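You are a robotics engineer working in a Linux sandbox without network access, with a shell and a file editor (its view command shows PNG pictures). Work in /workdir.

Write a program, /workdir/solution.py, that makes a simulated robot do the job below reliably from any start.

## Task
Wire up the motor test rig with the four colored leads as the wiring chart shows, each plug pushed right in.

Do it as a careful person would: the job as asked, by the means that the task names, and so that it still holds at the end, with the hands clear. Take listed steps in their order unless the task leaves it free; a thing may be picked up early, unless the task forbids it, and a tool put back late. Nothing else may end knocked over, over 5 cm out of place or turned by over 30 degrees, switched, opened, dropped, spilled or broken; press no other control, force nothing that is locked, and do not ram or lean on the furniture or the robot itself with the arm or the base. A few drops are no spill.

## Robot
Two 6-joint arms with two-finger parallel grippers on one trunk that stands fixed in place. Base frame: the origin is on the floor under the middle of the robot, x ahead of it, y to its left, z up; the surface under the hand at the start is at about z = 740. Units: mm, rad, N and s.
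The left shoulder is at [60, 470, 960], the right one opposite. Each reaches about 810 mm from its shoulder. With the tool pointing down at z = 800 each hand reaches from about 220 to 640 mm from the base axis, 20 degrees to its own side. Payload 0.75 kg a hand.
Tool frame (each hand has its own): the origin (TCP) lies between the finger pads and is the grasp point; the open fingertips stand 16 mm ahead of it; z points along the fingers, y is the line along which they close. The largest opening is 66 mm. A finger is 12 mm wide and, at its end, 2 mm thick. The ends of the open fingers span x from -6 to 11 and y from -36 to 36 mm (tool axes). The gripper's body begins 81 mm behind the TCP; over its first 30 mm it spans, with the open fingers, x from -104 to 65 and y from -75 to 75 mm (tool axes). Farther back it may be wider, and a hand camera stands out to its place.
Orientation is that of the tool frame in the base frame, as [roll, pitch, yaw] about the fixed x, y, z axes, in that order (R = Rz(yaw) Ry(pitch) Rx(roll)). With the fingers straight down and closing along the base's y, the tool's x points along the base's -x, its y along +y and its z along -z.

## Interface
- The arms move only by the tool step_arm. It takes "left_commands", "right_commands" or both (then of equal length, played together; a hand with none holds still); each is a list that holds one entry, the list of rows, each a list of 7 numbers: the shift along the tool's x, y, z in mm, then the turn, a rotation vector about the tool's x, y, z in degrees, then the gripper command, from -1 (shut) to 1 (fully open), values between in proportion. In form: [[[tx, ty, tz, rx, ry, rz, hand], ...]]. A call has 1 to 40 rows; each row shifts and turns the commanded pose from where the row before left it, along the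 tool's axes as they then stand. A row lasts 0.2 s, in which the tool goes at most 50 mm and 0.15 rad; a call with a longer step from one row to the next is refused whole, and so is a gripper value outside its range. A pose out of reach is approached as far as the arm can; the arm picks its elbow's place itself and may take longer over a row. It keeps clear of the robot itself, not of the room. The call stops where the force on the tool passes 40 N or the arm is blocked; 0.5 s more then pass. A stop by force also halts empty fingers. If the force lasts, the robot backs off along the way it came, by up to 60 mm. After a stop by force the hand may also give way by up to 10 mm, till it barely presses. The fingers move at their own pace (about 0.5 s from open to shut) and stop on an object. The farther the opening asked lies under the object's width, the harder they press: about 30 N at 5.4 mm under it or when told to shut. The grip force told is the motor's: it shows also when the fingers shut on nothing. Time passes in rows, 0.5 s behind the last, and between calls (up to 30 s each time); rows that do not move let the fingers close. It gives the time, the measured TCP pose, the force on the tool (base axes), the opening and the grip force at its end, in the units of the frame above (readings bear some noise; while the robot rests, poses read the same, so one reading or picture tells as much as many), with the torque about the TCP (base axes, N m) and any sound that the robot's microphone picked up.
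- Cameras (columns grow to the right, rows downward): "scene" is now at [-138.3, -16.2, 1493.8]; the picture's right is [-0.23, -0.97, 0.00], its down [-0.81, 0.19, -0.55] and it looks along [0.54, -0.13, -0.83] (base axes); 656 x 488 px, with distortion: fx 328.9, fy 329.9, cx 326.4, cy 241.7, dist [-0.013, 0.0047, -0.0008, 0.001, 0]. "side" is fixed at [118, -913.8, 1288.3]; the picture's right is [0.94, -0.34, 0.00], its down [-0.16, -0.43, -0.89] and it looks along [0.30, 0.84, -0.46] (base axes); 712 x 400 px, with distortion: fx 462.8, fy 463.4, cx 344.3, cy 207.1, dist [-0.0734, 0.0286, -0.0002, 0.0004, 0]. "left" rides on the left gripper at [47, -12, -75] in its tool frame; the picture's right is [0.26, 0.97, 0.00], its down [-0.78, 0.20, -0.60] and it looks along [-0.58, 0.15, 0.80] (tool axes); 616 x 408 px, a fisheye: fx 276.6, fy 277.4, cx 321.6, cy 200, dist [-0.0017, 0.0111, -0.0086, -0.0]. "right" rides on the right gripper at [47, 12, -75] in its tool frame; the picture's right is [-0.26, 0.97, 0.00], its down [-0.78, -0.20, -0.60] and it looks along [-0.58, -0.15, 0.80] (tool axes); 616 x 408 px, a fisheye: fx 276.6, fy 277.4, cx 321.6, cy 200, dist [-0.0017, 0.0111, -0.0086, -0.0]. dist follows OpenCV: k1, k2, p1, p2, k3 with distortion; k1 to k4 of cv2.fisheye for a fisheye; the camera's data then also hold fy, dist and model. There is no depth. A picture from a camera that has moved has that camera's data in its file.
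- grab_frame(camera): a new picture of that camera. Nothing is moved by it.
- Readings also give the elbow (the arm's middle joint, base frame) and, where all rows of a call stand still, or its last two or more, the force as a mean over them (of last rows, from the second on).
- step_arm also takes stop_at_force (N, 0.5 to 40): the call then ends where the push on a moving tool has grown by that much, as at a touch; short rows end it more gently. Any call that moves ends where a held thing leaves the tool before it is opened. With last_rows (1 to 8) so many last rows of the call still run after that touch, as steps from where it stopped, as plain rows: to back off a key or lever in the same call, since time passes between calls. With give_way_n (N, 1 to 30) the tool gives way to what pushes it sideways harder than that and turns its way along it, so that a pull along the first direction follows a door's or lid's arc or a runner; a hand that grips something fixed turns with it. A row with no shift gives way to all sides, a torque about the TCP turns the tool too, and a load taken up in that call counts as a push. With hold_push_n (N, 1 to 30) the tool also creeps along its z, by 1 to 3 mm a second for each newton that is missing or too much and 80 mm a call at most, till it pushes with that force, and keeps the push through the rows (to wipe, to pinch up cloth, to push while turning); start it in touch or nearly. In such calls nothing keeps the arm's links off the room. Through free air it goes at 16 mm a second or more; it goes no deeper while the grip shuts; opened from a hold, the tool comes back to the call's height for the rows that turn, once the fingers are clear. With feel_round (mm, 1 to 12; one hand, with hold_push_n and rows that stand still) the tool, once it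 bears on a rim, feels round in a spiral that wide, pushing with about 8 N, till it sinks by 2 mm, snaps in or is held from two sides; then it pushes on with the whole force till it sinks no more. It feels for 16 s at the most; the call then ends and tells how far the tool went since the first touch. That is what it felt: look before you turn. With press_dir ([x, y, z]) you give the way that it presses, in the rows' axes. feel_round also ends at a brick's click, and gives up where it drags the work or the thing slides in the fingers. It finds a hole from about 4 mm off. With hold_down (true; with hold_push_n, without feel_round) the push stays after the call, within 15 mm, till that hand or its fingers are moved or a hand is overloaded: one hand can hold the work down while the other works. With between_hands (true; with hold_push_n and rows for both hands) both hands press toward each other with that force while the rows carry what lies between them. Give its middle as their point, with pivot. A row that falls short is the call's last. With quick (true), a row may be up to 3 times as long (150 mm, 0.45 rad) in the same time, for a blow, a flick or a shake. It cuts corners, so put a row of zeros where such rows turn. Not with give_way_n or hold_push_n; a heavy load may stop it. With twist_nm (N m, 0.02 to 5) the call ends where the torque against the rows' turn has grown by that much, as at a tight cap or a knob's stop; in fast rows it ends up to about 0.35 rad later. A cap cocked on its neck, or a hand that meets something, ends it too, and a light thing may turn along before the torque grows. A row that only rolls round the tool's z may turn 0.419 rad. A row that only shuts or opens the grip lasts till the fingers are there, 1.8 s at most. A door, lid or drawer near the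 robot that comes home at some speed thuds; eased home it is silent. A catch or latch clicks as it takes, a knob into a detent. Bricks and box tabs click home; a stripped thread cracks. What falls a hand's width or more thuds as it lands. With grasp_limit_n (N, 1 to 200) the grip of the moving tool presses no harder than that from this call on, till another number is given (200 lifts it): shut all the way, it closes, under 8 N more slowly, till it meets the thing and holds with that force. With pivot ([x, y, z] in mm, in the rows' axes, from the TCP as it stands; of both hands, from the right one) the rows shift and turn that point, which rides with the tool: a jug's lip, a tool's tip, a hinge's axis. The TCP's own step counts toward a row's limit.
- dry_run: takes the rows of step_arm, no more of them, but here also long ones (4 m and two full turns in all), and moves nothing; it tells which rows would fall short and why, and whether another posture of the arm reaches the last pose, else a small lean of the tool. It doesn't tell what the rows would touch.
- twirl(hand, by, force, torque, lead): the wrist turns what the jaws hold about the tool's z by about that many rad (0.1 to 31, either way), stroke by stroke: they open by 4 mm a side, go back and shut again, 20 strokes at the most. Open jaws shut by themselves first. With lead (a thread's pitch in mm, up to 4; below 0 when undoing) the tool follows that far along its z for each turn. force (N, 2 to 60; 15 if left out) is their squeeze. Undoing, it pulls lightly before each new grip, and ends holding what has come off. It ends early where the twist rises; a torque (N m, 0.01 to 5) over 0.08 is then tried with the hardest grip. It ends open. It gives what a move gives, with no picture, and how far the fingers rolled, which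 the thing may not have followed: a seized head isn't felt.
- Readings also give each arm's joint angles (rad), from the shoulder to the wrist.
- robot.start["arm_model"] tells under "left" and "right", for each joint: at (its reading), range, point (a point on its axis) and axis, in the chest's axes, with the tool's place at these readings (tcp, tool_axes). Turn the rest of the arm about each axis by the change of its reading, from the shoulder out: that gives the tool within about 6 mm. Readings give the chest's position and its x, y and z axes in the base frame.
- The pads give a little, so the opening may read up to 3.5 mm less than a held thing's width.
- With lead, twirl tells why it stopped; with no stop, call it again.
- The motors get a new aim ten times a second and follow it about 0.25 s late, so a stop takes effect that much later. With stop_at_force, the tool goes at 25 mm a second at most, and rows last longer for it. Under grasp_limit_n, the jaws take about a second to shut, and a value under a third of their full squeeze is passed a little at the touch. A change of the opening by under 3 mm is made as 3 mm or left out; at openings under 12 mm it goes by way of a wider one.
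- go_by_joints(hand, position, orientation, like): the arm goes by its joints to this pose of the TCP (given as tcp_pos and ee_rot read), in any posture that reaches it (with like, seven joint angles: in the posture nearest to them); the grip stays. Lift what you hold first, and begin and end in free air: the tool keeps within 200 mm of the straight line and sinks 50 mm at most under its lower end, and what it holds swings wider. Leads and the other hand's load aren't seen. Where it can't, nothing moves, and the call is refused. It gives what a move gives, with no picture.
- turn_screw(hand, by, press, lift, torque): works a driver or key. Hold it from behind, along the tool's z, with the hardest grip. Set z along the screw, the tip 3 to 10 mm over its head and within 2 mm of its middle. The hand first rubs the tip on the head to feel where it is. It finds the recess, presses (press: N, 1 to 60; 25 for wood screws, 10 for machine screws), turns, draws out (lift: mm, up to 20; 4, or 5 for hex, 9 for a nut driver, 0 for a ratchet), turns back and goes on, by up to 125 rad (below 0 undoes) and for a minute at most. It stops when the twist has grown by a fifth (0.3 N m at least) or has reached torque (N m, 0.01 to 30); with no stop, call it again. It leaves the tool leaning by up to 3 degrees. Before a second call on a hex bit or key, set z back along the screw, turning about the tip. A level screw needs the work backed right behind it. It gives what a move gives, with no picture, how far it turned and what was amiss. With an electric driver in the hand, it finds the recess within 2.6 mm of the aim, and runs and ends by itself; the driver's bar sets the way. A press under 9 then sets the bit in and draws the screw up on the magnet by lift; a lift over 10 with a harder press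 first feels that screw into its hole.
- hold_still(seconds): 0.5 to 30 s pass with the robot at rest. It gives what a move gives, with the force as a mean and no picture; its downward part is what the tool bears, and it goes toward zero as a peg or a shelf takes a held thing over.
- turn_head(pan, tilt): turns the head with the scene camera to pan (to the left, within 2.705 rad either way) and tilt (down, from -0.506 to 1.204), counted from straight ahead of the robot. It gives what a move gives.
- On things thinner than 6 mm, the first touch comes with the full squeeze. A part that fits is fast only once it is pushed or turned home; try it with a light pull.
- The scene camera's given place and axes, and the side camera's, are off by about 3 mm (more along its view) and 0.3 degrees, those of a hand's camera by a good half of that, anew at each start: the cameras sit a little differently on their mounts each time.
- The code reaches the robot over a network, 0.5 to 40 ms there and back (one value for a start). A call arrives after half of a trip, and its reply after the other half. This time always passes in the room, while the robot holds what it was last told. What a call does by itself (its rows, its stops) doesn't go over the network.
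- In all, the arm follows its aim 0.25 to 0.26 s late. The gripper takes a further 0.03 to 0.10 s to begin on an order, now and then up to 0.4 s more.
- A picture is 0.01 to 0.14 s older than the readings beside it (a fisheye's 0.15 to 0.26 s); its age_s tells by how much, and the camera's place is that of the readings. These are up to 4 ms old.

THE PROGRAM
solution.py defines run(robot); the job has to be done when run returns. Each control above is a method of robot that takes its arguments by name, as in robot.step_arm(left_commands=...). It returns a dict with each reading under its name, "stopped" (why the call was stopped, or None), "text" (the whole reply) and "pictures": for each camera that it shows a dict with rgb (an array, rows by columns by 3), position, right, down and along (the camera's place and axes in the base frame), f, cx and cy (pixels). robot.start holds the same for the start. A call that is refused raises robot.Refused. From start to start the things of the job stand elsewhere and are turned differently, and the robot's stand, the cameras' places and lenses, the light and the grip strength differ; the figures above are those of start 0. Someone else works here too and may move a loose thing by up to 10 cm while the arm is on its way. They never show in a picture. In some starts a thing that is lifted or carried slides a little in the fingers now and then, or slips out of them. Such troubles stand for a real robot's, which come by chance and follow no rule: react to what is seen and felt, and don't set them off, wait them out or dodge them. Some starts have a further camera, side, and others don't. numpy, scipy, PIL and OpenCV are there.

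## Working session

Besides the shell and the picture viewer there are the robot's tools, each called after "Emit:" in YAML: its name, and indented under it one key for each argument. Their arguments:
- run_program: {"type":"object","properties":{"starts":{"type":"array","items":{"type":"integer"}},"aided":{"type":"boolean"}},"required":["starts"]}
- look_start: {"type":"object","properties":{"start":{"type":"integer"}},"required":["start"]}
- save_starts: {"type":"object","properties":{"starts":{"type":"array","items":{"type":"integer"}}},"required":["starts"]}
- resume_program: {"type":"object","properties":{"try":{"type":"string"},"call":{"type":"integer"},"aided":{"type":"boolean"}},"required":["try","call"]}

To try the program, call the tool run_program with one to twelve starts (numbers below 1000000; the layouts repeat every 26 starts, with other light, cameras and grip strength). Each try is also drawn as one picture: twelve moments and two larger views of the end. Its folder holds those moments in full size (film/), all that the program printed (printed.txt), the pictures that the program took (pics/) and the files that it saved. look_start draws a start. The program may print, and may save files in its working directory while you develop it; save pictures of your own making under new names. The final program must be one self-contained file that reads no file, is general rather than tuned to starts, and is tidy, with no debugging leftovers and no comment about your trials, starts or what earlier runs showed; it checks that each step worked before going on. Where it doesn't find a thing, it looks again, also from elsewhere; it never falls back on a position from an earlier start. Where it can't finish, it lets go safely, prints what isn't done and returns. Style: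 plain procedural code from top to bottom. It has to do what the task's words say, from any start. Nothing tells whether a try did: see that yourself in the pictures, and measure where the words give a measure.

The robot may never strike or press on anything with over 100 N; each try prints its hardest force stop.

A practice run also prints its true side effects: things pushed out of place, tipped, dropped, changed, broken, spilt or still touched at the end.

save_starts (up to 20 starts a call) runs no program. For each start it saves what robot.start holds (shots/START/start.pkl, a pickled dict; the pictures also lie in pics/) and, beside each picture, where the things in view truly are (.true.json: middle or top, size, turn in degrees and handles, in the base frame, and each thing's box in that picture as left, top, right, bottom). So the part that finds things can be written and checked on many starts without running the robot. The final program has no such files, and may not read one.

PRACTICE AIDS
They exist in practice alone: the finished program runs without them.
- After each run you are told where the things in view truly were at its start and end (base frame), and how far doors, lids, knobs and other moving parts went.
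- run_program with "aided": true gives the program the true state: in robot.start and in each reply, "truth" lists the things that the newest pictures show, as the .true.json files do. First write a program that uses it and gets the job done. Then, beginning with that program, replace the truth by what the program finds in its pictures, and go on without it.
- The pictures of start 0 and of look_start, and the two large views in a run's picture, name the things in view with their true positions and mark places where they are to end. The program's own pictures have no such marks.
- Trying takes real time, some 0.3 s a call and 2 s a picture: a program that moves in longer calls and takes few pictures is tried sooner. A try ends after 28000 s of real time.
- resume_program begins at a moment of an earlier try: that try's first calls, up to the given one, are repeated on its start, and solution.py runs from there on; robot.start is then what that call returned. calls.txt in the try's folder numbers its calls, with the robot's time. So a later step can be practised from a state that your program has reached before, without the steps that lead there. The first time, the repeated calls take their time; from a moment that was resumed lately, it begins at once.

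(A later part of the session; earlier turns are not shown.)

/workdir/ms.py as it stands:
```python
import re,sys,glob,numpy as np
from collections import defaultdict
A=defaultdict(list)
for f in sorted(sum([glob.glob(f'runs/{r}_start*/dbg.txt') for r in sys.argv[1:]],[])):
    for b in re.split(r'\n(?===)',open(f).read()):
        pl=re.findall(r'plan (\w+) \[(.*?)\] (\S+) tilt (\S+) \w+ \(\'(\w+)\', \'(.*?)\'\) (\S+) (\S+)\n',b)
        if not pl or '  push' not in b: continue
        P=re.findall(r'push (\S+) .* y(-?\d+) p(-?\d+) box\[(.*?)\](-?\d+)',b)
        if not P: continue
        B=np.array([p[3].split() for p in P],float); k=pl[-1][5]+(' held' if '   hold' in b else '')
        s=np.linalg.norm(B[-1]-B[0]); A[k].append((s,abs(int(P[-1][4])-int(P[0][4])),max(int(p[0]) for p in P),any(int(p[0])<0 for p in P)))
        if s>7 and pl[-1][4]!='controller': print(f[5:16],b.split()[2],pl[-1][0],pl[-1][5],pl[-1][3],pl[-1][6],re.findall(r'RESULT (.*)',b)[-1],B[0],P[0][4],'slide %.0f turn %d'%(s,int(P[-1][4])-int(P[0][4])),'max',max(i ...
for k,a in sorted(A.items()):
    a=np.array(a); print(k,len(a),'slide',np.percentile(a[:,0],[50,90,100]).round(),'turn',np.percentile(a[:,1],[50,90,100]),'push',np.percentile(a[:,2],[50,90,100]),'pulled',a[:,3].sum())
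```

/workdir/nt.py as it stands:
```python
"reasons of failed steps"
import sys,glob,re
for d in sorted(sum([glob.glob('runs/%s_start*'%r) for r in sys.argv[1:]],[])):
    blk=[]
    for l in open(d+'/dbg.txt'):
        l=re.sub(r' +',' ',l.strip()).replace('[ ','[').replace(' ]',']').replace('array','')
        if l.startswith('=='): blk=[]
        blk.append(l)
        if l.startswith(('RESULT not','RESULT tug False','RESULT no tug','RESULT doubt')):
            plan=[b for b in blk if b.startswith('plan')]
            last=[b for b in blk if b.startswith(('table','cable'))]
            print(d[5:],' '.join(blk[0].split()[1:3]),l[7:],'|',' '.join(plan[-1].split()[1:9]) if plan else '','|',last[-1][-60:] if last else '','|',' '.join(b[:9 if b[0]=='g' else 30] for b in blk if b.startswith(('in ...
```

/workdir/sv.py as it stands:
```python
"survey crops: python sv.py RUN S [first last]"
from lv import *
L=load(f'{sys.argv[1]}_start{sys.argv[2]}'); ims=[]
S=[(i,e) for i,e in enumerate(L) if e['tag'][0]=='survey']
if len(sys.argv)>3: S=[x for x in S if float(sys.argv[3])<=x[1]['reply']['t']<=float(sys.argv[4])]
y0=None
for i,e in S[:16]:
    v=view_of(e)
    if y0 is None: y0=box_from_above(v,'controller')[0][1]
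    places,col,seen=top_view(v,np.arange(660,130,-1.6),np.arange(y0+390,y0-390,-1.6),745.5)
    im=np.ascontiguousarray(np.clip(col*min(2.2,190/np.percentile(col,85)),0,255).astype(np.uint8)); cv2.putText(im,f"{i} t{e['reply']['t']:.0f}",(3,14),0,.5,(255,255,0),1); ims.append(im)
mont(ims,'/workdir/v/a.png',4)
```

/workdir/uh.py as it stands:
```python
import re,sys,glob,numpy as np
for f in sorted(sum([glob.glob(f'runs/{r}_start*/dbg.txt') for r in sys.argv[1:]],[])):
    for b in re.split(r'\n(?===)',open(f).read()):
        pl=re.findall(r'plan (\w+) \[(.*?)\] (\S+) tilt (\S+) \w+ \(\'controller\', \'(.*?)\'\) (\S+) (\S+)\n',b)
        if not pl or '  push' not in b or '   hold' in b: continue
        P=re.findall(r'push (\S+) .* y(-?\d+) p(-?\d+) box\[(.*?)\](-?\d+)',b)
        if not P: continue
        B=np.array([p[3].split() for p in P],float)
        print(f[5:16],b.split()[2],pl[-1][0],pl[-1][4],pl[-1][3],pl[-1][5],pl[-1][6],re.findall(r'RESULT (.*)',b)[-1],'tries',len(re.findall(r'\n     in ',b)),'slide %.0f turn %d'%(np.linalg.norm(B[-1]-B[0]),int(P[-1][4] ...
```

```bash
cd /workdir; mv src_043 src_047; python nt.py 047 | cut -c1-220; python uh.py 047; python ms.py 047
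```

```text
047_start114 yellow 395 not taken | left [364. 210. 745.5] -10 tilt 0.25 False | .6 p0.06', '[362.2 194.7 751.2] -17 m2.48 s0.60 r0.0 p0.28'] | in the way {'red': 61}
047_start116 red 87 not taken | right [440. -100. 745.5] -20 tilt 0.25 False | 0 p0.19', '[446.4 -96.8 743.3] -21 m2.78 s0.71 r-0.6 p0.04'] | in the way {'blue': 120}
047_start116 blue 190 not taken | right [466. -124. 745.5] -20 tilt 0.45 False |  p0.27', '[473.5 -121.4 742.6] -24 m2.70 s0.77 r-0.6 p0.27'] | in the way {'red': 71}
047_start116 red 206 not taken | right [470. -102. 745.5] 10 tilt 0.45 False | 0.0 p0.24', '[474.9 -97.8 743.7] 9 m2.42 s0.67 r-0.6 p0.25'] | in the way {'blue': 132}
047_start116 blue 223 not taken | right [466. -124. 745.5] -20 tilt 0.45 False | 0 p0.27', '[472. -121.4 741.6] -21 m2.72 s0.73 r-0.6 p0.07'] | in the way {'red': 59}
047_start116 red 238 not taken | right [470. -102. 745.5] 10 tilt 0.45 False | 0.6 p0.04', '[472.8 -97.6 745.8] 11 m2.48 s0.80 r0.0 p0.27'] | in the way {'blue': 126}
047_start116 blue 294 not taken | right [448. -114. 745.5] 10 tilt 0.45 False | -0.6 p0.03', '[443.3 -108. 751.6] 9 m2.74 s0.84 r0.0 p0.23'] | in the way {'red': 70}
047_start116 red 310 not taken | right [436. -94. 745.5] 40 tilt 0.35 False | -0.6 p0.01', '[444. -87.1 742.5] 46 m2.51 s0.78 r0.0 p0.25'] | in the way {'blue': 151}
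047_start116 blue 330 not taken | right [448. -114. 745.5] 10 tilt 0.45 False | -0.6 p0.02', '[445. -108.1 750.7] 9 m2.78 s0.87 r0.0 p0.22'] | in the way {'red': 82}
047_start116 red 346 not taken | right [436. -94. 745.5] 40 tilt 0.35 False | .0 p0.26', '[443.7 -88.4 740.3] 47 m2.52 s0.75 r-0.6 p0.03'] | in the way {'blue': 148}
047_start116 yellow 608 not taken | left [392. 84. 745.5] -30 tilt 0.25 False | 0.6 p0.05', '[399.1 85.8 745.5] -29 m2.64 s0.65 r0.0 p0.28'] | in the way {'red': 19}
047_start122 yellow 426 not taken | right [312. -92. 745.5] -60 tilt 0.45 False |  p0.22', '[316.5 -107.6 750.2] -67 m2.70 s0.73 r-0.6 p0.03'] | in the way {'blue': 33}
047_start122 yellow 442 not taken | right [312. -92. 745.5] -60 tilt 0.45 False |  p0.19', '[316.4 -107.9 749.9] -67 m2.79 s0.80 r-0.6 p0.03'] | in the way {'blue': 26}
047_start122 yellow 634 not in True | left [388. 140. 745.5] 80 tilt 0.45 False | 0.6 p0.04', '[392.2 145.6 745.1] 76 m2.46 s0.53 r0.0 p0.27'] | grip 10.0
047_start122 black 1129 not taken | left [344. -30. 745.5] -70 tilt 0.45 False | .6 p0.29', '[342.3 -39.7 744.5] -78 m2.39 s0.44 r0.0 p0.00'] | in the way {'blue': 42, 'yello
047_start122 black 1145 not taken | left [344. -30. 745.5] -70 tilt 0.45 False | 6 p0.07', '[342.2 -34.7 748.8] -76 m2.36 s0.59 r-0.6 p0.32'] | in the way {'blue': 37, 'yello
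047_start131 black 593 not in True | right [392. -128. 745.5] -60 tilt 0.45 False | 0 p0.26', '[384.6 -129.7 744.8] -66 m2.51 s0.60 r0.6 p0.02'] | grip 9.9 
047_start131 black 792 not in True | left [420. -74. 745.5] -30 tilt 0.62 False | .6 p0.09', '[414.8 -73.6 748.7] -30 m2.30 s0.47 r0.6 p0.23'] | grip 9.9 
047_start145 red 203 not in False | left [398. 108. 745.5] 0 tilt 0.62 False | r0.0 p0.23', '[377.4 96. 750.1] -1 m2.68 s0.69 r0.6 p-0.01'] | grip 10.1 ! left 230 ['stopped in row 7 
047_start56 yellow 425 not taken | left [353. 123.5 745.5] 14 tilt 0.25 False | 0.6 p0.04', '[362.7 116.1 754.5] 16 m2.91 s1.00 r0.0 p0.20'] | in the way {'red': 19}
047_start64 red 86 not taken | right [440. -92. 745.5] -20 tilt 0.25 False | .6 p0.01', '[446.8 -97.4 745.7] -22 m2.71 s0.72 r0.0 p0.26'] | in the way {'blue': 107}
047_start64 blue 104 doubt M1 | right [380. -208. 745.5] -40 tilt 0.45 False | 6 p0.01', '[389.1 -214.7 744.6] -39 m2.62 s0.73 r0.0 p0.26'] | grip 10.1
047_start64 blue 325 not taken | right [474. -114. 745.5] -20 tilt 0.45 False | .6 p0.29', '[476.6 -116. 748.7] -27 m2.62 s0.76 r0.0 p0.21'] | in the way {'red': 60}
047_start64 red 343 not taken | right [480. -94. 745.5] 0 tilt 0.45 False | .6 p-0.03', '[486.2 -97.8 743.3] 3 m2.41 s0.74 r-0.6 p0.25'] | in the way {'blue': 123}
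047_start64 blue 363 not taken | right [474. -114. 745.5] -20 tilt 0.45 False |  p0.26', '[476.5 -116.3 750.3] -29 m2.51 s0.65 r-0.6 p0.27'] | in the way {'red': 72}
047_start64 red 380 not taken | right [480. -94. 745.5] 0 tilt 0.45 False | 0.6 p-0.02', '[482.9 -97.1 746.6] 4 m2.41 s0.76 r0.0 p0.26'] | in the way {'blue': 120}
047_start64 blue 400 tug False | right [366. -150. 745.5] -90 tilt 0.25 False | 8. -144. 745.5] -100 s0.79', '[382. -176. 745.5] -70 s0.43'] | grip 0.0 
047_start64 blue 470 doubt OUT B | right [458. -140. 745.5] -10 tilt 0.45 False | 6 p0.02', '[467.2 -146.3 744.8] -17 m2.50 s0.73 r0.0 p0.28'] | in the way {'red': 58} grip 9.8  ! right 541 ['stopped in row 3
047_start64 black 1228 not taken | right [392. -268. 745.5] -70 tilt 0.25 False |  p0.29', '[403.8 -269.6 747.5] -79 m2.28 s0.62 r-0.6 p0.30'] | in the way {'yellow': 45}
047_start64 black 1244 not taken | right [392. -268. 745.5] -70 tilt 0.25 False |  p0.27', '[403.4 -265.6 751.6] -80 m2.29 s0.61 r-0.6 p0.27'] | in the way {'yellow': 24}
047_start11 518 right IN+ 0.45 0 8.2 in IN+ tries 1 slide 2 turn -1 p ['5'] max 11
047_start11 772 right OUT A 0.45 0 4.3 in OUT A tries 1 slide 2 turn 1 p ['1'] max 11
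047_start11 1038 right IN- 0.45 0 4.6 in IN- tries 1 slide 3 turn -1 p ['0'] max 13
047_start12 634 left OUT A 0.45 0 4.1 not in True tries 2 slide 23 turn 6 p ['-1', '-1'] max 13
047_start13 593 right IN- 0.45 0 3.9 not in True tries 2 slide 22 turn -7 p ['4', '5'] max 13
047_start13 1502 right OUT A 0.45 0 10.7 in OUT A tries 1 slide 8 turn 5 p ['2'] max 15
047_start56 609 right OUT A 0.45 0 5.3 in OUT A tries 1 slide 5 turn 3 p ['-1'] max 11
047_start64 994 right OUT A 0.45 0 6.7 in OUT A tries 1 slide 5 turn 3 p ['3'] max 11
047_start64 1135 right IN- 0.45 0 8.7 in IN- tries 1 slide 0 turn 0 p ['3'] max 17
047_start64 104 right M1 0.45 0 doubt M1 [ 613. -320.] -9 slide 8 turn -3 max 19
047_start64 1340 left - 0.45 0 in - [577. 114.] 5 slide 7 turn -4 max 17
+ 12 slide [0. 0. 1.] turn [0. 0. 0.] push [13.  14.8 19. ] pulled 0.0
- 12 slide [1. 3. 7.] turn [1.  1.9 4. ] push [13.  16.8 17. ] pulled 1.0
IN+ 1 slide [2. 2. 2.] turn [1. 1. 1.] push [11. 11. 11.] pulled 0.0
IN+ held 11 slide [0. 1. 1.] turn [0. 1. 1.] push [13. 15. 15.] pulled 0.0
IN- 3 slide [ 3. 18. 22.] turn [1.  5.8 7. ] push [13.  16.2 17. ] pulled 1.0
IN- held 11 slide [0. 1. 3.] turn [0. 1. 2.] push [13. 17. 23.] pulled 1.0
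M1 12 slide [0. 2. 8.] turn [1. 1. 3.] push [14.  18.8 19. ] pulled 1.0
M2 12 slide [1. 4. 6.] turn [1.  3.9 4. ] push [14. 15. 17.] pulled 0.0
OUT A 5 slide [ 5. 17. 23.] turn [3.  5.6 6. ] push [11.  14.2 15. ] pulled 1.0
OUT A held 8 slide [0. 0. 0.] turn [0. 0. 0.] push [13. 15. 15.] pulled 0.0
OUT B held 13 slide [0. 3. 4.] turn [0. 2. 3.] push [13.  16.6 17. ] pulled 0.0
```

```bash
cd /workdir; sed -n '/^== red 203/,/^== .* 3/p' runs/047_start145/dbg.txt | grep -v "   table" | cut -c1-260 | head -30; echo ......; sed -n '/^== blue 470/,/^== yellow/p' runs/047_start64/dbg.txt | grep -v "   table\|  push" | cut -c1-260 | head -50; python sv.py 047 116 0 700 >/dev/null
```

```text
== red 203 [(array([402.,  18.]), 0, 1.13), (array([398., 108.]), 0, 1.11)]
 plan left [398.  108.  745.5] 0 tilt 0.62 False ('supply', '+') 0 2.0
   down [ 0.5  0.6 -1.4] -4.5 [-6.8  9.2 10.7] 2.2
   grip 10.1 27.0 [-0.6  0.7 -0.8] [-1.4  2.4  3.3]
   ! left 230 ['stopped in row 7 (left hand): the held thing left the tool; the commanded pose is now the measured one']
RESULT not in False
== red 236 [(array([408.,  14.]), -50, 1.13), (array([500., 196.]), 10, 0.77)]
 plan left [408.   14.  745.5] -50 tilt 0.45 False ('controller', 'IN+') 0 1.9
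   down [ 1.1 -0.6 -0.1] -4.5 [-3.1  5.   6. ] 2.1
   grip 10.1 26.9 [ 2.  -1.1  0.4] [-4.6  5.7  2.4]
   box IN+ [-11.   -7.7   4.3] [ 2.3 -3.3 -4. ] 0.93
   socket moved [ 2.  -5.  -4.5] 1.0 tip [-29.6   0.1  27.7] 0.89 at [-73.1  -9.    6.6]
   socket moved [-0.9  2.9  3.2] 1.0 tip [-29.7  -0.   27.7] 0.97 at [-21.1  -6.6  -2.8]
   socket moved [-0.3  0.5  0.9] 1.0 tip [-29.9  -0.1  27.7] 0.93 at [-8.5 -0.9 -2.4]
     in [0. 0.] [-3.1  0.1  0.1] 1.0:-3 3.0:-3 5.4:-5 6.1:-5 6.7:-9 [ 6.7  0.8 -0.5] T [ 5.8 -0.6  0. ] y1 p2 box[580  -9]-9
     push 5 [ 6.7  0.9 -0.1] [-11.    5.2   1. ] T [ 5.8 -0.6  0. ] y1 p2 box[580  -9]-9
     push 7 [8.  1.1 0.1] [-9.6  3.1 -1.6] T [ 6.8 -0.9  0. ] y0 p2 box[580  -9]-9
     push 7 [10.3  1.5  1.5] [-7.8  2.2 -1.3] T [ 8.8 -0.6  0.5] y0 p1 box[580  -9]-9
   down [-0.  -0.8 -0. ] -1.5 [1.7 1.3 5.5] 2.0
   hold 2.2 51 [-0.  -0.9 -0.1] [ 6.8  5.1 26.5] 0.75
     push 7 [12.2  1.2  0.8] [-11.1   2.9  -0.9] T [10.7 -0.3  0. ] y0 p0 box[580  -9]-9
     push 9 [13.4  1.4  0.9] [-12.1   2.9   0.5] T [11.7 -0.1  0. ] y0 p0 box[580  -9]-9
     push 9 [13.7  1.3  0.9] [-12.1   3.   -0.1] T [11.7 -0.1  0. ] y0 p0 box[580  -9]-9
     push 11 [14.1  1.7  1.2] [-14.5   2.6  -0.7] T [12.7  0.   0. ] y0 p0 box[580  -9]-9
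     push 13 [14.8  1.6  1.1] [-16.5   1.6   0.2] T [12.7  0.   0. ] y0 p0 box[580  -9]-9
     push 15 [17.1  1.8  1.2] [-17.8   1.6  -0.4] T [15.7  0.5  0. ] y0 p0 box[580  -9]-9
   ! left 334 ['heard: snap']
     push 15 [19.3  1.7  1.9] [-17.1   1.3  -0.4] T [17.8 -0.2 -0.5] y0 p-1 box[580  -9]-9
   box IN+ [-10.7  -8.2   3.4] [ 2.  -3.6 -4.5] 0.88
   check IN+ gap 0.2 1.0
......
== blue 470 [(array([ 458., -140.]), -10, 0.89)]
 plan right [ 458.  -140.   745.5] -10 tilt 0.45 False ('controller', 'OUT B') 0 3.3
   in the way {'red': 58}
   down [ 2.2  1.5 10.9] 5.5 [-4.4 -4.6 10.1] 4.5
   grip 9.8 25.7 [ 1.   1.3 -0.3] [-3.1 -4.1  2.6]
   box OUT B [ 6.7 -3.3  0.9] [-0.2 -2.5  0.8] 0.95
   socket moved [ 1.8  0.5 -3.8] 0.97 tip [-21.2   1.8  33. ] 0.57 at [-77.4  16.1  -2.1]
   socket moved [-1.6  0.8  0.7] 0.79 tip [-21.7   1.2  33.4] 0.61 at [-18.3   2.9  -1.2]
   socket moved [0.5 0.1 0.4] 0.79 tip [-25.    0.5  31.8] 0.52 at [-12.8   0.5  -2.5]
     in [0. 0.] [-0.9 -0.   0.8] 1.2:-2 2.6:-3 3.4:-6 [ 3.4 -0.6 -1.8] T [-0.8 -1.3 -3.7] y-3 p16 box[602 -98]2
   down [ 1.5 -1.1  6.5] -1.5 [-1.1  0.7  5.2] 1.7
   hold 3.9 52 [ 1.3 -1.2  5.3] [-1.1 -0.2 23.8] 0.9
   ! right 541 ['stopped in row 3 (right hand): the held thing left the tool; the commanded pose is now the measured one']
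   box OUT B [ 23.4 -10.1   0.9] [-0.  -2.6  6.6] 0.98
   check OUT B gap 10.9 0.13
RESULT doubt OUT B
== inspect ('controller', 'OUT B') 558
   box OUT B [ 7.1 -4.2  0.3] [-0.1 -2.3  0.7] 0.98
   check OUT B gap 18.0 0.07
   box OUT B [ 6.  -3.4  0.6] [-0.2 -2.5  0.9] 0.94
   check OUT B gap 16.9 0.07
   box OUT B [ 8.2 -5.9  0.5] [-0.2 -2.3  0.4] 0.99
   check OUT B gap 16.5 0.06
== red 573 [(array([ 434., -176.]), -40, 1.06)]
 plan right [ 434.  -176.   745.5] -40 tilt 0.25 False ('controller', 'IN+') (array([ 362. , -120. ,  745.5]), -60) 7.1
   in the way {'blue': 3}
   down [ 1.2  1.1 -2. ] -4.5 [ 1.   2.1 14.3] 2.3
   grip 10.1 25.7 [ 0.4  1.1 -0.7] [-5.1 -4.6  2.7]
RESULT relay
   down [ 2.   2.4 -2.5] -5.5 [-4.4 -6.8  5.3] 2.2
== red 621 [(array([ 360., -108.]), -50, 1.09)]
 plan left [ 360.  -108.   745.5] -50 tilt 0.55 False ('controller', 'IN+') -0.45 3.2
   down [-1.  -0.2  1. ] -2.0 [-4.7  8.1  7.3] 1.7
   grip 10.1 26.2 [-1.1  0.1 -1.4] [-0.1  0.4  4.6]
   box IN+ [ 1.6 -7.2 -2.5] [-3.9  3.3  2.9] 0.89
   socket moved [2.4 1.7 0.6] 1.0 tip [-30.2   0.2  34.2] 0.8 at [-72.5 -17.6   2.5]
   socket moved [-1.3 -1.2  0.9] 1.0 tip [-30.2   0.2  34. ] 0.89 at [-21.1  -0.5  -2.2]
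   socket moved [-1.3 -0.4  0.4] 1.0 tip [-30.4   0.2  34.1] 0.91 at [-6.6  0.6  0.1]
     in [0. 0.] [-4.7  0.1  0.1] 0.6:-0 2.5:-0 3.0:-4 [ 3.  -1.3 -1.1] T [ 3.9 -0.6  0.5] y1 p1 box[608 -99]6
   down [3.9 0.9 2.7] -4.0 [-0.8 -0.9  4.8] 0.8
   hold 1.3 99 [4.8 0.8 2. ] [-2.3 -2.5 27.9] 0.55
   ! left 714 ['heard: snap']
   box IN+ [ 3.6 -7.2 -3.8] [-4.4  3.3  2.1] 0.93
   check IN+ gap -0.1 0.95
RESULT in IN+
== blue 730 [(array([ 514., -188.]), -20, 1.05)]
 plan right [ 514.  -188.   745.5] -20 tilt 0.45 False ('controller', 'OUT B') 0 3.0
   down [ 0.6  1.  -1. ] -7.0 [-5.9 -4.1  8.1] 2.0
   grip 10.1 26.1 [-0.7  1.1 -0.2] [-5.  -4.5  1.8]
   box OUT B [ 6.6 -4.3  0.8] [-0.3 -2.5  0.6] 0.95
```

View /workdir/v/a.png

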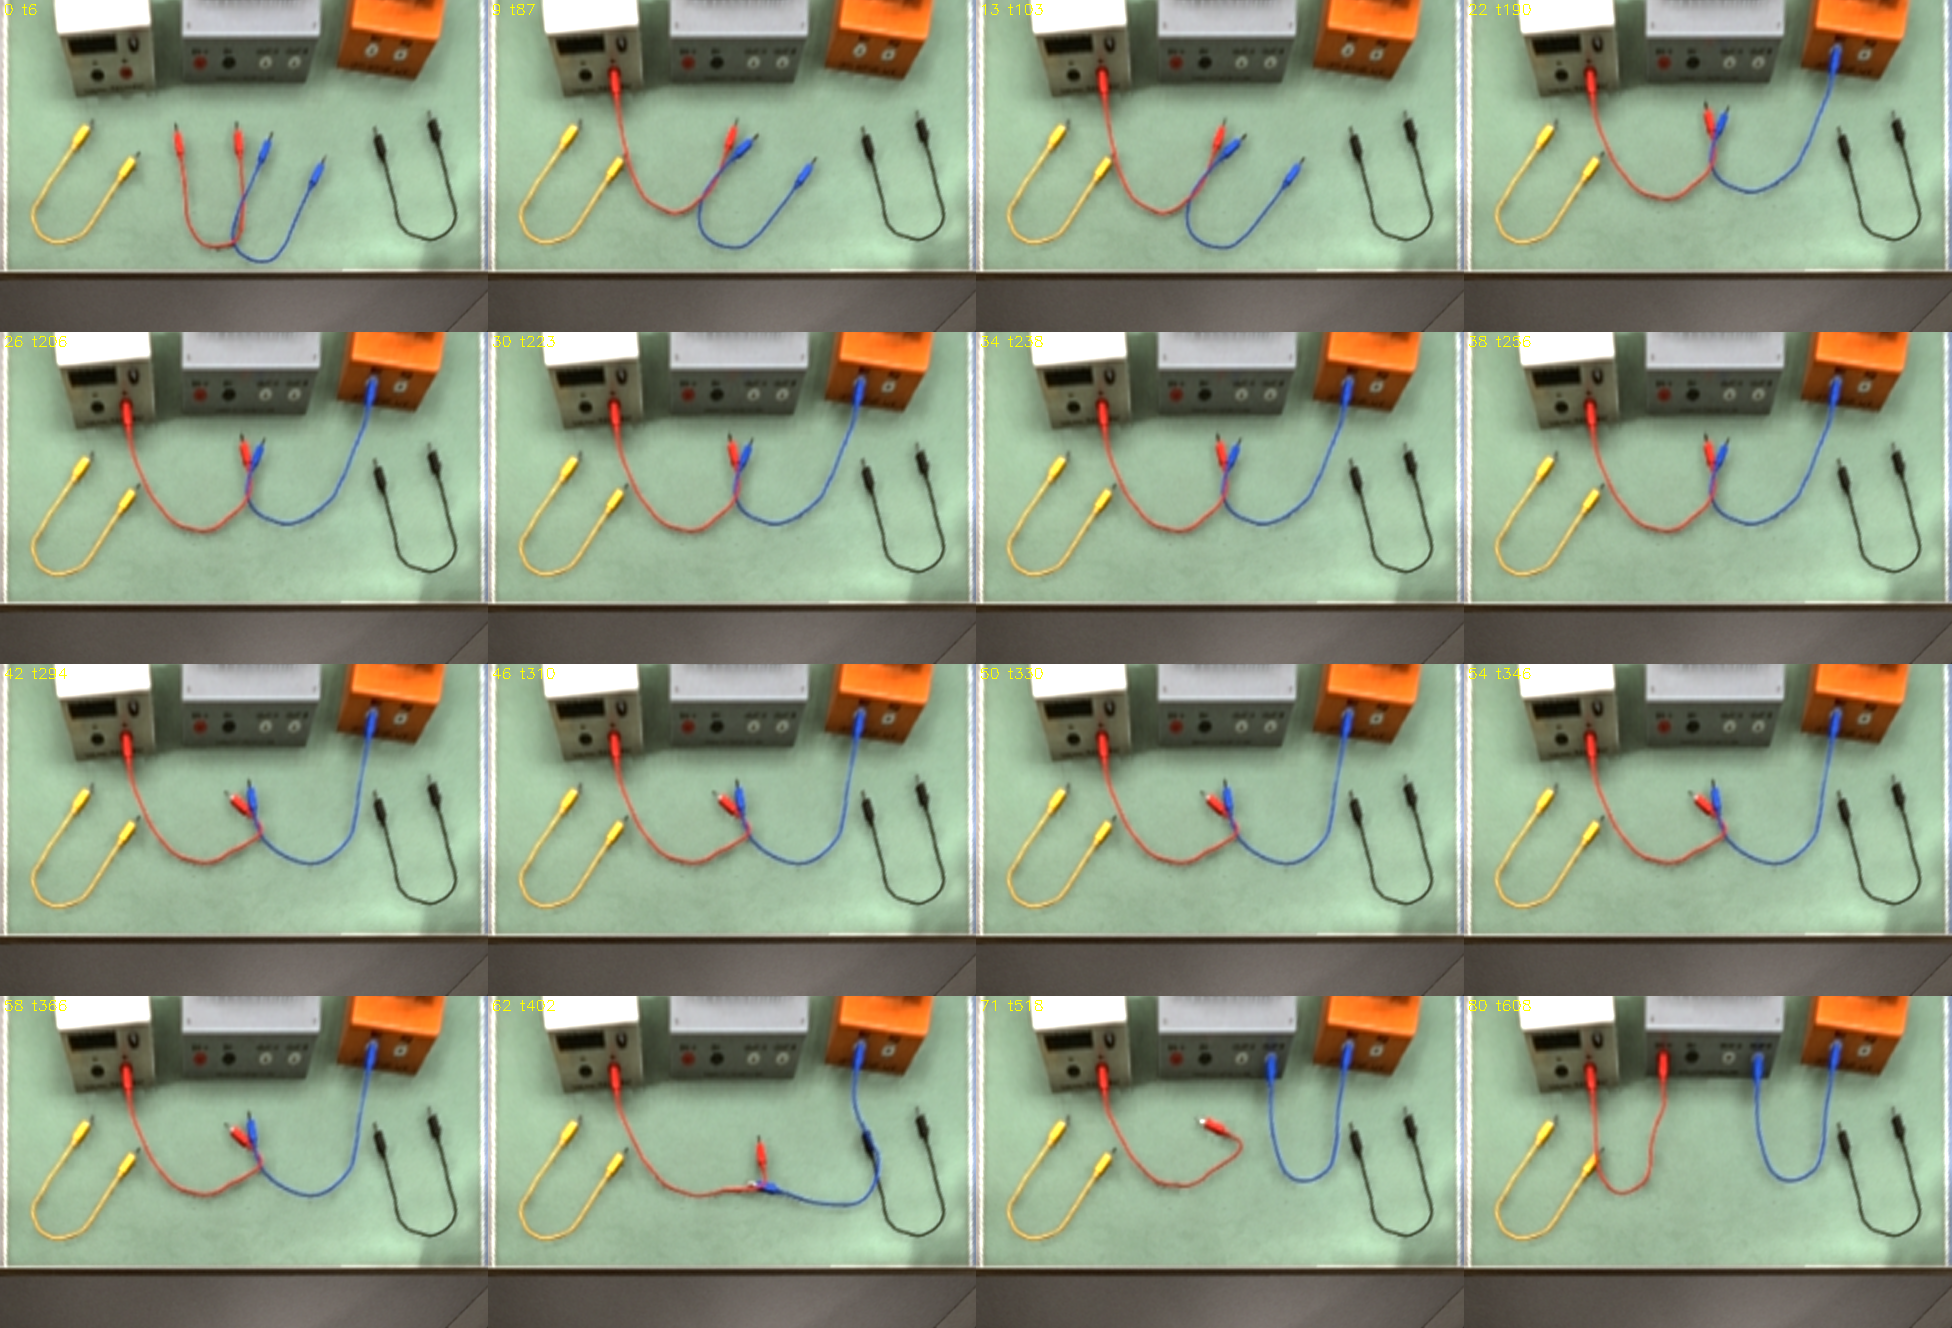

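```bash
cd /workdir; sed -n '/^== black 593/,/^== black 1[0-9][0-9][0-9]/p' runs/047_start131/dbg.txt | grep -v "   table" | cut -c1-150 | sed 's/  */ /g'; grep "^==\|RESULT\| plan\|hold" runs/047_start131/dbg.txt | cut -c1-110 | sed 's/  */ /g' | tail -22
```

```text
== black 593 [(array([ 392., -128.]), -60, 1.22)]
 plan right [ 392. -128. 745.5] -60 tilt 0.45 False ('controller', 'IN-') 0 3.9
 down [ 0. 0.3 -0.7] -4.5 [ -7.9 -10.7 8.6] 2.3
 grip 9.9 33.2 [0.6 0.8 0.3] [-3.1 -5.1 2.8]
 box IN- [-7.4 -4.3 -4. ] [ 1. -0.3 -4.2] 0.87
 socket moved [ 6.6 -2.5 -1.5] 1.0 tip [-30.6 0.2 32.4] 0.75 at [-76.6 14.4 -2.1]
 socket moved [-2.4 0.4 1.4] 1.0 tip [-30.6 0.2 32.4] 1 at [-19.8 3.8 -1.6]
 socket moved [-0.4 0. 0.2] 1.0 tip [-30.6 0.2 32.4] 1 at [-7.5 0.6 -0. ]
 in [0. 0.] [-3.4 0.2 0.4] 0.1:-2 2.5:-5 2.8:-4 3.5:-7 [ 3.5 1.1 -0.2] T [ 5.3 -0.2 0.1] y-1 p4 box[535 -89]-3
 push 5 [ 3.6 0.1 -0.2] [-5.1 -1.4 -5.8] T [5.3 0.3 0.1] y0 p4 box[535 -89]-3
 push 7 [ 4. -0.1 0.3] [-4.2 0.7 -9.2] T [ 5.4 -0.1 -0.4] y1 p3 box[535 -89]-3
 push 7 [7.7 0.5 2.8] [-4.6 -0.6 -7.9] T [ 9.4 -0.4 0.5] y0 p1 box[535 -89]-3
 push 7 [9.8 0.5 3.4] [-4.4 0.4 -7.4] T [11.4 -0.3 0.5] y0 p-1 box[535 -89]-3
 push 7 [10.4 0.5 3.2] [-6.2 -0.5 -5.2] T [11.4 -0.3 -0.5] y0 p-1 box[535 -89]-3
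 push 9 [10.8 0.5 3.6] [-9.1 -4.1 -8.3] T [12.4 -0.3 0.5] y0 p-1 box[535 -89]-3
 push 11 [15.5 -0.7 4.7] [-10.3 -5.1 -5. ] T [12.4 -0.8 -0. ] y-1 p-2 box[538 -90]-3
 push 11 [17.1 0.5 4.5] [-9.8 -2.1 -3.8] T [12.8 0.3 0.5] y0 p-1 box[539 -90]-4
 push 11 [18.8 1.3 4. ] [-11.1 -6.1 -3.9] T [13.7 0.9 -0.5] y-1 p-1 box[540 -90]-4
 push 11 [20.9 2.9 4.1] [-12. -3.8 -2. ] T [14.2 0.5 0.5] y-1 p-1 box[541 -89]-5
 push 11 [22.4 3.5 3.7] [-10.5 -3.1 2.3] T [13.6 0.1 0. ] y-1 p0 box[542 -89]-6
 push 11 [23.3 3.8 4.6] [-14. -6.8 -2.3] T [13.6 -0.9 -0. ] y-1 p-2 box[543 -88]-6
 push 13 [26.6 3. 4.9] [-12.9 -7. -4.3] T [12.9 -0.3 -0. ] y-1 p-2 box[546 -90]-7
 push -5 [25. 2.8 4.2] [ -0.1 -10. 0.3] T [11.8 0. -0.5] y-2 p-1 box[546 -90]-7
 push -7 [23.6 3.5 3.6] [ 2.6 -8.4 2.7] T [10.8 -0.1 0. ] y-2 p0 box[546 -90]-7
 push -9 [22.1 4.1 3.4] [ 2.3 -11.5 5.4] T [ 8.8 -0.9 0.5] y-3 p1 box[546 -90]-7
 push -9 [19.4 4.3 2.6] [ 1. -10.6 1. ] T [ 6.7 -0.6 0.5] y-4 p1 box[546 -90]-7
 push -11 [ 1.6 17.2 -0.7] [-1.8 -3.3 -1. ] T [-11.8 10.7 -1.4] y-3 p3 box[546 -90]-7
 box IN- [ 5.4 -1.3 -4.1] [ 1. -0.2 -7.8] 0.84
 socket moved [ 5.7 -1.8 -1.4] 1.0 tip [-28. 0.4 31.2] 0.8 at [-78.7 16.1 0.8]
 socket moved [-1.8 0.2 1.5] 1.0 tip [-28. 0.4 31.2] 1 at [-20.5 2.5 -1.3]
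 socket moved [-0.5 -0.1 0.5] 1.0 tip [-28. 0.4 31.2] 1 at [-7.5 -0.2 -1.2]
 in [0. 0.] [-2.8 0.9 -0.6] 0.8:-1 1.1:-3 1.2:-5 [ 1.2 1.2 -0.1] T [ 3.8 0.1 -0.4] y0 p5 box[546 -90]-7
 push 5 [2.2 1. 0.1] [-3.6 -0.3 -6.1] T [ 4.9 -0.2 -0.4] y1 p5 box[546 -90]-7
 push 7 [3.8 1. 1.2] [-8.8 -2.9 -3. ] T [ 5.9 -0.6 0.1] y0 p4 box[546 -90]-7
 push 7 [8.2 0.6 3.7] [-1.9 3. -5.3] T [10.1 -0.6 0. ] y1 p0 box[546 -90]-7
 push 7 [9.9 1.1 3.7] [-8.9 -3.3 -2.1] T [12. 0.1 0. ] y0 p0 box[546 -90]-7
 push 7 [10.8 1.2 3.4] [-9.6 -2. -1.2] T [13. 0.2 0. ] y0 p0 box[546 -90]-7
 push 9 [11.2 1.4 4. ] [-12.4 -5.7 1.8] T [12.9 0.2 -0.5] y0 p-1 box[546 -90]-7
 push 11 [13.4 2.4 3.8] [-12.1 -2.7 -4.7] T [13.9 0.3 0. ] y0 p0 box[547 -89]-7
 push 11 [17. 1.4 4. ] [-11.1 -2.8 -4.3] T [14.3 0. 0. ] y0 p0 box[550 -91]-8
 push 11 [18.9 2.6 3.6] [-14.1 -6.4 -0. ] T [13.7 -0.4 0. ] y0 p0 box[552 -91]-9
 push 11 [21.3 2.6 4.5] [-12.8 -5.6 -6. ] T [13.5 0.1 0.5] y-1 p-1 box[554 -91]-9
 push 11 [23. 3.2 4.4] [-11.6 -4.5 -3.5] T [13.8 0.3 0.5] y0 p-1 box[555 -91]-10
 push 11 [25.4 3.5 4.3] [-14.1 -9.3 -2.1] T [13.7 0.8 -0.5] y-1 p-1 box[557 -92]-10
 push -5 [21.1 3.9 3.7] [ -5.3 -14.2 3.8] T [10.5 -0.3 0. ] y-4 p0 box[557 -92]-10
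 push -7 [14.2 5.3 3. ] [ -4. -11.9 -0.2] T [3.2 0.4 0.5] y-4 p1 box[557 -92]-10
RESULT not in True
 down [0.4 0. 1.2] -0.5 [-0.7 -0.2 7.3] 2.3
 box controller [499.2 -82.2 740. ] -10 0.83
== black 792 [(array([420., -74.]), -30, 1.12)]
 plan left [420. -74. 745.5] -30 tilt 0.62 False ('controller', 'IN-') -0.15 5.4
 down [ 0.9 -2. -1.1] -7.0 [-5. 8.7 5.5] 1.7
 grip 9.9 33.1 [ 0.9 -2.5 0.8] [-3.8 8.3 2.2]
 box IN- [-5.4 -0.4 2.1] [0.1 1.6 1. ] 0.85
 socket moved [-0.4 -2.1 1.6] 0.91 tip [-17.2 -1. 36.6] 0.57 at [-76.5 -13.2 -7.2]
 socket moved [-3.7 -1.1 -1.1] 0.81 tip [-17.2 -1. 36.6] 1 at [-18.6 -1.9 0.9]
 socket moved [-0.1 0.2 -0.9] 0.97 tip [-17.2 -1. 36.6] 1 at [-8.1 0.1 -1.9]
 in [0. 0.] [-0.1 0.9 0.4] 0.6:-4 0.8:-5 [ 0.8 -0.9 -2.3] T [0.4 1. 9.6] y1 p27 box[557 -92]-10
 push 5 [ 0.6 0.8 -1.4] [-2. -2.1 -5.4] T [-0.2 2.5 11.1] y0 p28 box[557 -92]-10
 push 7 [ 1.1 1.2 -1.4] [-5.6 -0.1 -4.8] T [-0.5 2.5 11.5] y0 p29 box[557 -92]-10
 push 7 [ 2.3 5. -2.6] [-8.3 4.2 -6.4] T [-0.3 7.3 12.3] y1 p33 box[557 -92]-10
 push 9 [ 3.7 6.5 -3.4] [-8.6 0.8 -4.2] T [ 0.3 8.2 14.1] y0 p37 box[557 -92]-10
 push 9 [ 5.2 7.1 -4.3] [-8.2 -2.5 -7.3] T [-0.5 8.2 14.3] y1 p40 box[557 -92]-11
 down [1.8 1. 3.6] -1.5 [-7.4 -4.7 5.5] 2.3
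 hold 0.7 62 [2.3 0.8 3.1] [-1.3 -1.5 25.6] 0.55
 push 7 [11.8 9.4 -0.8] [-7.4 1.2 -6.2] T [-0.1 7.8 21.3] y2 p48 box[559 -91]-12
 push 7 [13.6 9.6 -2.2] [-7.1 -0.2 -1.5] T [ 0.3 7.8 21.6] y1 p52 box[559 -91]-12
 push 7 [13.8 9.6 -1.3] [-4.9 1.6 -5.6] T [-0.2 8.1 23. ] y2 p53 box[559 -91]-12
 push 9 [14.7 10.9 -1. ] [-6. -2. -3.2] T [-0.2 9.3 24.6] y2 p55 box[559 -91]-12
 push 11 [16.5 11.5 -1.2] [-12.2 2.4 -3.5] T [ 0.2 10.6 25.4] y2 p58 box[559 -91]-12
 push 11 [18.9 12. -1.9] [-9.1 0.1 -1.7] T [-0.1 10.9 25.7] y2 p63 box[559 -91]-12
 push 11 [20. 12.2 -1.4] [-17.8 6. -1.4] T [ 0.1 10.1 27.2] y2 p65 box[559 -91]-12
 push 11 [21.9 11.8 -1.5] [-12.9 3.3 1.7] T [-0.3 10.3 27.8] y2 p68 box[559 -91]-12
 push 11 [22.3 11.9 -2.1] [-13.3 1.9 -1.2] T [ 0.2 10.5 28. ] y2 p69 box[559 -91]-12
 push 13 [22.7 12.1 -1.9] [-17.4 5.3 -2.4] T [-0.3 10.5 28.2] y2 p70 box[559 -91]-12
 push 15 [24.6 11.6 -1.2] [-15.4 2.2 -2.4] T [ 0.8 10. 29.5] y3 p72 box[559 -91]-12
 push 15 [25.5 11.5 -0.6] [-20.7 6.3 -1.8] T [ 1.3 10.2 30.7] y3 p73 box[559 -91]-12
 push 17 [26.7 10.7 -0.2] [-25.8 5.9 3. ] T [-1. 8.8 31.1] y2 p76 box[560 -91]-12
 push 17 [27.6 10.5 -0.8] [-21.2 5.7 -1.3] T [-1. 9. 31.3] y2 p78 box[560 -91]-12
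 push -5 [21.3 3.6 0. ] [-4.4 5.6 2.9] T [-6.8 2.4 32.3] y0 p78 box[560 -91]-12
 push -7 [12.2 -1.3 -2.6] [-3.4 4.1 2.1] T [-16. -2.6 29.3] y0 p78 box[560 -91]-12
 box IN- [-1.7 2.8 1.8] [-0.1 2. -0.9] 0.84
 socket moved [-18.7 -0.8 8.2] 0.26 tip [-26.8 0.4 35.1] 0.53 at [-64.2 -11.4 6.9]
 socket moved [-2.8 -1.9 2. ] 0.53 tip [-26.2 0.1 30.7] 0.43 at [-72.4 -11.3 1. ]
 socket moved [-1. -0.4 1.2] 0.87 tip [-26.3 0.4 30.7] 0.53 at [-70.3 -23.2 -1.6]
 socket moved [-3.8 0.2 -1.8] 0.71 tip [-26.3 0.4 30.7] 1 at [-17.8 -0.8 1.9]
 socket moved [-0.1 -0.3 -0.6] 0.74 tip [-26.3 0.4 30.7] 1 at [-7.1 -0.1 0.6]
 in [0. 0.] [-4.4 -0.7 0. ] 0.7:-0 2.4:-1 4.7:-1 6.3:-1 8.4:-1 9.9:-2 11.7:-2 [11.7 -0.7 -1.4] T [-8.3 -1.4 29. ] y0 p64 box[560 -91]-12
 down [1.6 1.1 6.2] 1.0 [ 2.9 -0.4 5.1] 1.1
 hold 1.6 61 [1.7 1. 5.9] [ 5.1 1.5 24.7] 0.75
 push 7 [20.1 7.4 2.2] [-14.4 11.2 2. ] T [-1.2 6.6 32.2] y1 p65 box[560 -91]-12
 push 7 [22.2 6.1 1.6] [-17.3 9. 1.5] T [-0.5 6. 32.8] y1 p68 box[560 -91]-12
 push 7 [22.9 4.5 3.3] [-17.8 9. 2.4] T [-0.5 3.8 34. ] y0 p69 box[560 -91]-12
 push 9 [23.6 3.9 4.3] [-17.2 5.7 1.6] T [-0.3 3.2 36.4] y1 p71 box[560 -91]-12
 push 11 [25.3 3.3 5.9] [-20.7 8. 2.6] T [-0.1 2.4 37.7] y1 p73 box[560 -91]-12
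 push 11 [26.9 2. 6.3] [-21.1 6.3 2.7] T [-1. 1.8 39.2] y2 p77 box[560 -91]-12
 push 11 [27. 1. 6.8] [-21.6 7.2 2.3] T [-0.8 0.7 40.2] y1 p77 box[560 -91]-12
 push 13 [28.3 0.6 8.1] [-23.6 8. 2.9] T [-1.1 -0.1 41.5] y1 p80 box[560 -91]-12
 push 13 [28.9 -0.5 7.7] [-27.4 10.7 5.1] T [-1.6 -0.2 41.6] y0 p81 box[560 -91]-12
 push 15 [29.6 -1. 7.3] [-31.1 13.3 6.8] T [-1.4 -1.2 41.6] y0 p81 box[560 -91]-12
 push -5 [22.8 -7.6 -1.9] [-10.3 9.1 1.1] T [-7.2 -7.5 32.6] y0 p81 box[560 -91]-12
 push -7 [ 13.5 -14.1 -3. ] [-7.9 8.5 2.3] T [-17.2 -13.7 30.6] y0 p81 box[560 -91]-12
RESULT not in True
 box supply [470.8 95.7 740. ] 3 0.81
== black 1056 [(array([490., -24.]), 50, 1.17)]
 plan left [317.7 -59.4 745.5] 2 tilt 0.55 False ('controller', 'IN-') -0.15 5.6
RESULT no approach
== black 1256 [(array([306., -64.]), -170, 0.74)]
 plan right [306. -64. 745.5] -170 tilt 0.25 False ('controller', 'IN-') (array([434. , -96. , 745.5]), -30)
RESULT relay
== black 1315 [(array([428., -90.]), -170, 1.21)]
 plan right [428. -90. 745.5] -170 tilt 0.4 True ('controller', 'IN-') (array([266. , 0. , 745.5]), -90) 1
RESULT relay
== yellow 1364 [(array([408., 234.]), -10, 1.19), (array([382., 148.]), -10, 1.18)]
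 plan left [382. 148. 745.5] -10 tilt 0.25 False ('motor', 'M2') (array([290. , -72. , 745.5]), -60) 5.6
RESULT relay
== yellow 1411 [(array([298., -72.]), -60, 1.22), (array([408., 224.]), 40, 1.21)]
 plan right [298. -72. 745.5] -60 tilt 0.35 False ('motor', 'M2') 0 1.6
RESULT in M2
== yellow 1502 [(array([ 250., -150.]), 120, 1.19)]
 plan right [ 250. -150. 745.5] 120 tilt 0.45 False ('controller', 'OUT A') 0 10.7
RESULT in OUT A
== black 1623 [(array([288., -18.]), -140, 0.97)]
 plan left [288. -18. 745.5] -140 tilt 0.62 False ('controller', 'IN-') -0.15 6.4
 hold 0.8 53 [1.7 0.9 3.3] [ 0.9 0.8 23.7] 0.55
RESULT in IN-
== final 1768
```

```bash
cd /workdir && wc -l src/*.py && cat build.py && cat ed.py && ls
```

```text
  181 src/a_base.py
  236 src/b_arm.py
  475 src/c_see.py
  974 src/d_job.py
 1866 total
import sys,re
src=''.join(open('/workdir/src/'+f).read() for f in('a_base.py','b_arm.py','c_see.py','d_job.py'))
if len(sys.argv)>1 and sys.argv[1]=='final':
    src='\n'.join(l for l in src.split('\n') if not l.rstrip().endswith('#D'))
else:
    src=src.replace("import pickle  #D","import pickle, builtins\n_f=[]\ndef print(*a):\n    if not _f: _f.append(open('dbg.txt','w'))\n    builtins.print(*a,file=_f[0],flush=True)\n    if str(a[0]).startswith(('Not','All','The')): builtins.print(*a)")
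    if len(sys.argv)>1: src+='\n'+open(sys.argv[1]).read()
    src+='''
_run=run
def run(robot):
    try: _run(robot)
    finally: pickle.dump((robot.start['arm_model'], LOG), open('log.pkl', 'wb')); pickle.dump(NUDGES, open('nudges.pkl', 'wb'))
'''
open('/workdir/solution.py','w').write(src)
def sub(f,a,b):
    s=open('/workdir/src/'+f).read(); assert s.count(a)==1,(f,a,s.count(a)); open('/workdir/src/'+f,'w').write(s.replace(a,b))
def cut(f,a,b,new):
    s=open('/workdir/src/'+f).read(); i=s.index(a); j=s.index(b,i); open('/workdir/src/'+f,'w').write(s[:i]+new+s[j:])
__pycache__
aim.py
aim2.pkl
aim2.py
all0.py
at.py
build.py
bx.py
cam0.py
ch.py
ch2.py
cm.py
cross0.py
crowd.py
dbg.py
e1.py
e2.py
ed.py
exp
fails.py
frfit.py
gate.py
gp.py
gz.py
h_backup.py
heldstat.py
hold_study.py
hs2.pkl
hs2.py
hs3.pkl
hs3.py
hs4.py
hw.py
ins.py
kin0.py
lib0.py
lv.py
mont.py
mot.py
mounts.pkl
mp.py
ms.py
ms2.py
nd.py
nt.py
nv.py
pairs.pkl
pick.py
pick2.py
pics
plan_test.py
pt.py
rl.py
rt.py
runs
sh.py
shots
slide.py
slide2.py
solution.py
src
src_028
src_030
src_031
src_032
src_035
src_036pre
src_038
src_040
src_041
src_042
src_047
st.py
start0
strained.py
sv.py
tail.py
tg.py
tk.py
trap.py
uh.py
v
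vis.py
wb.npy
wb.py
wb1.py
wb2.py
wb3.py
wb4.py
wb5.py
```

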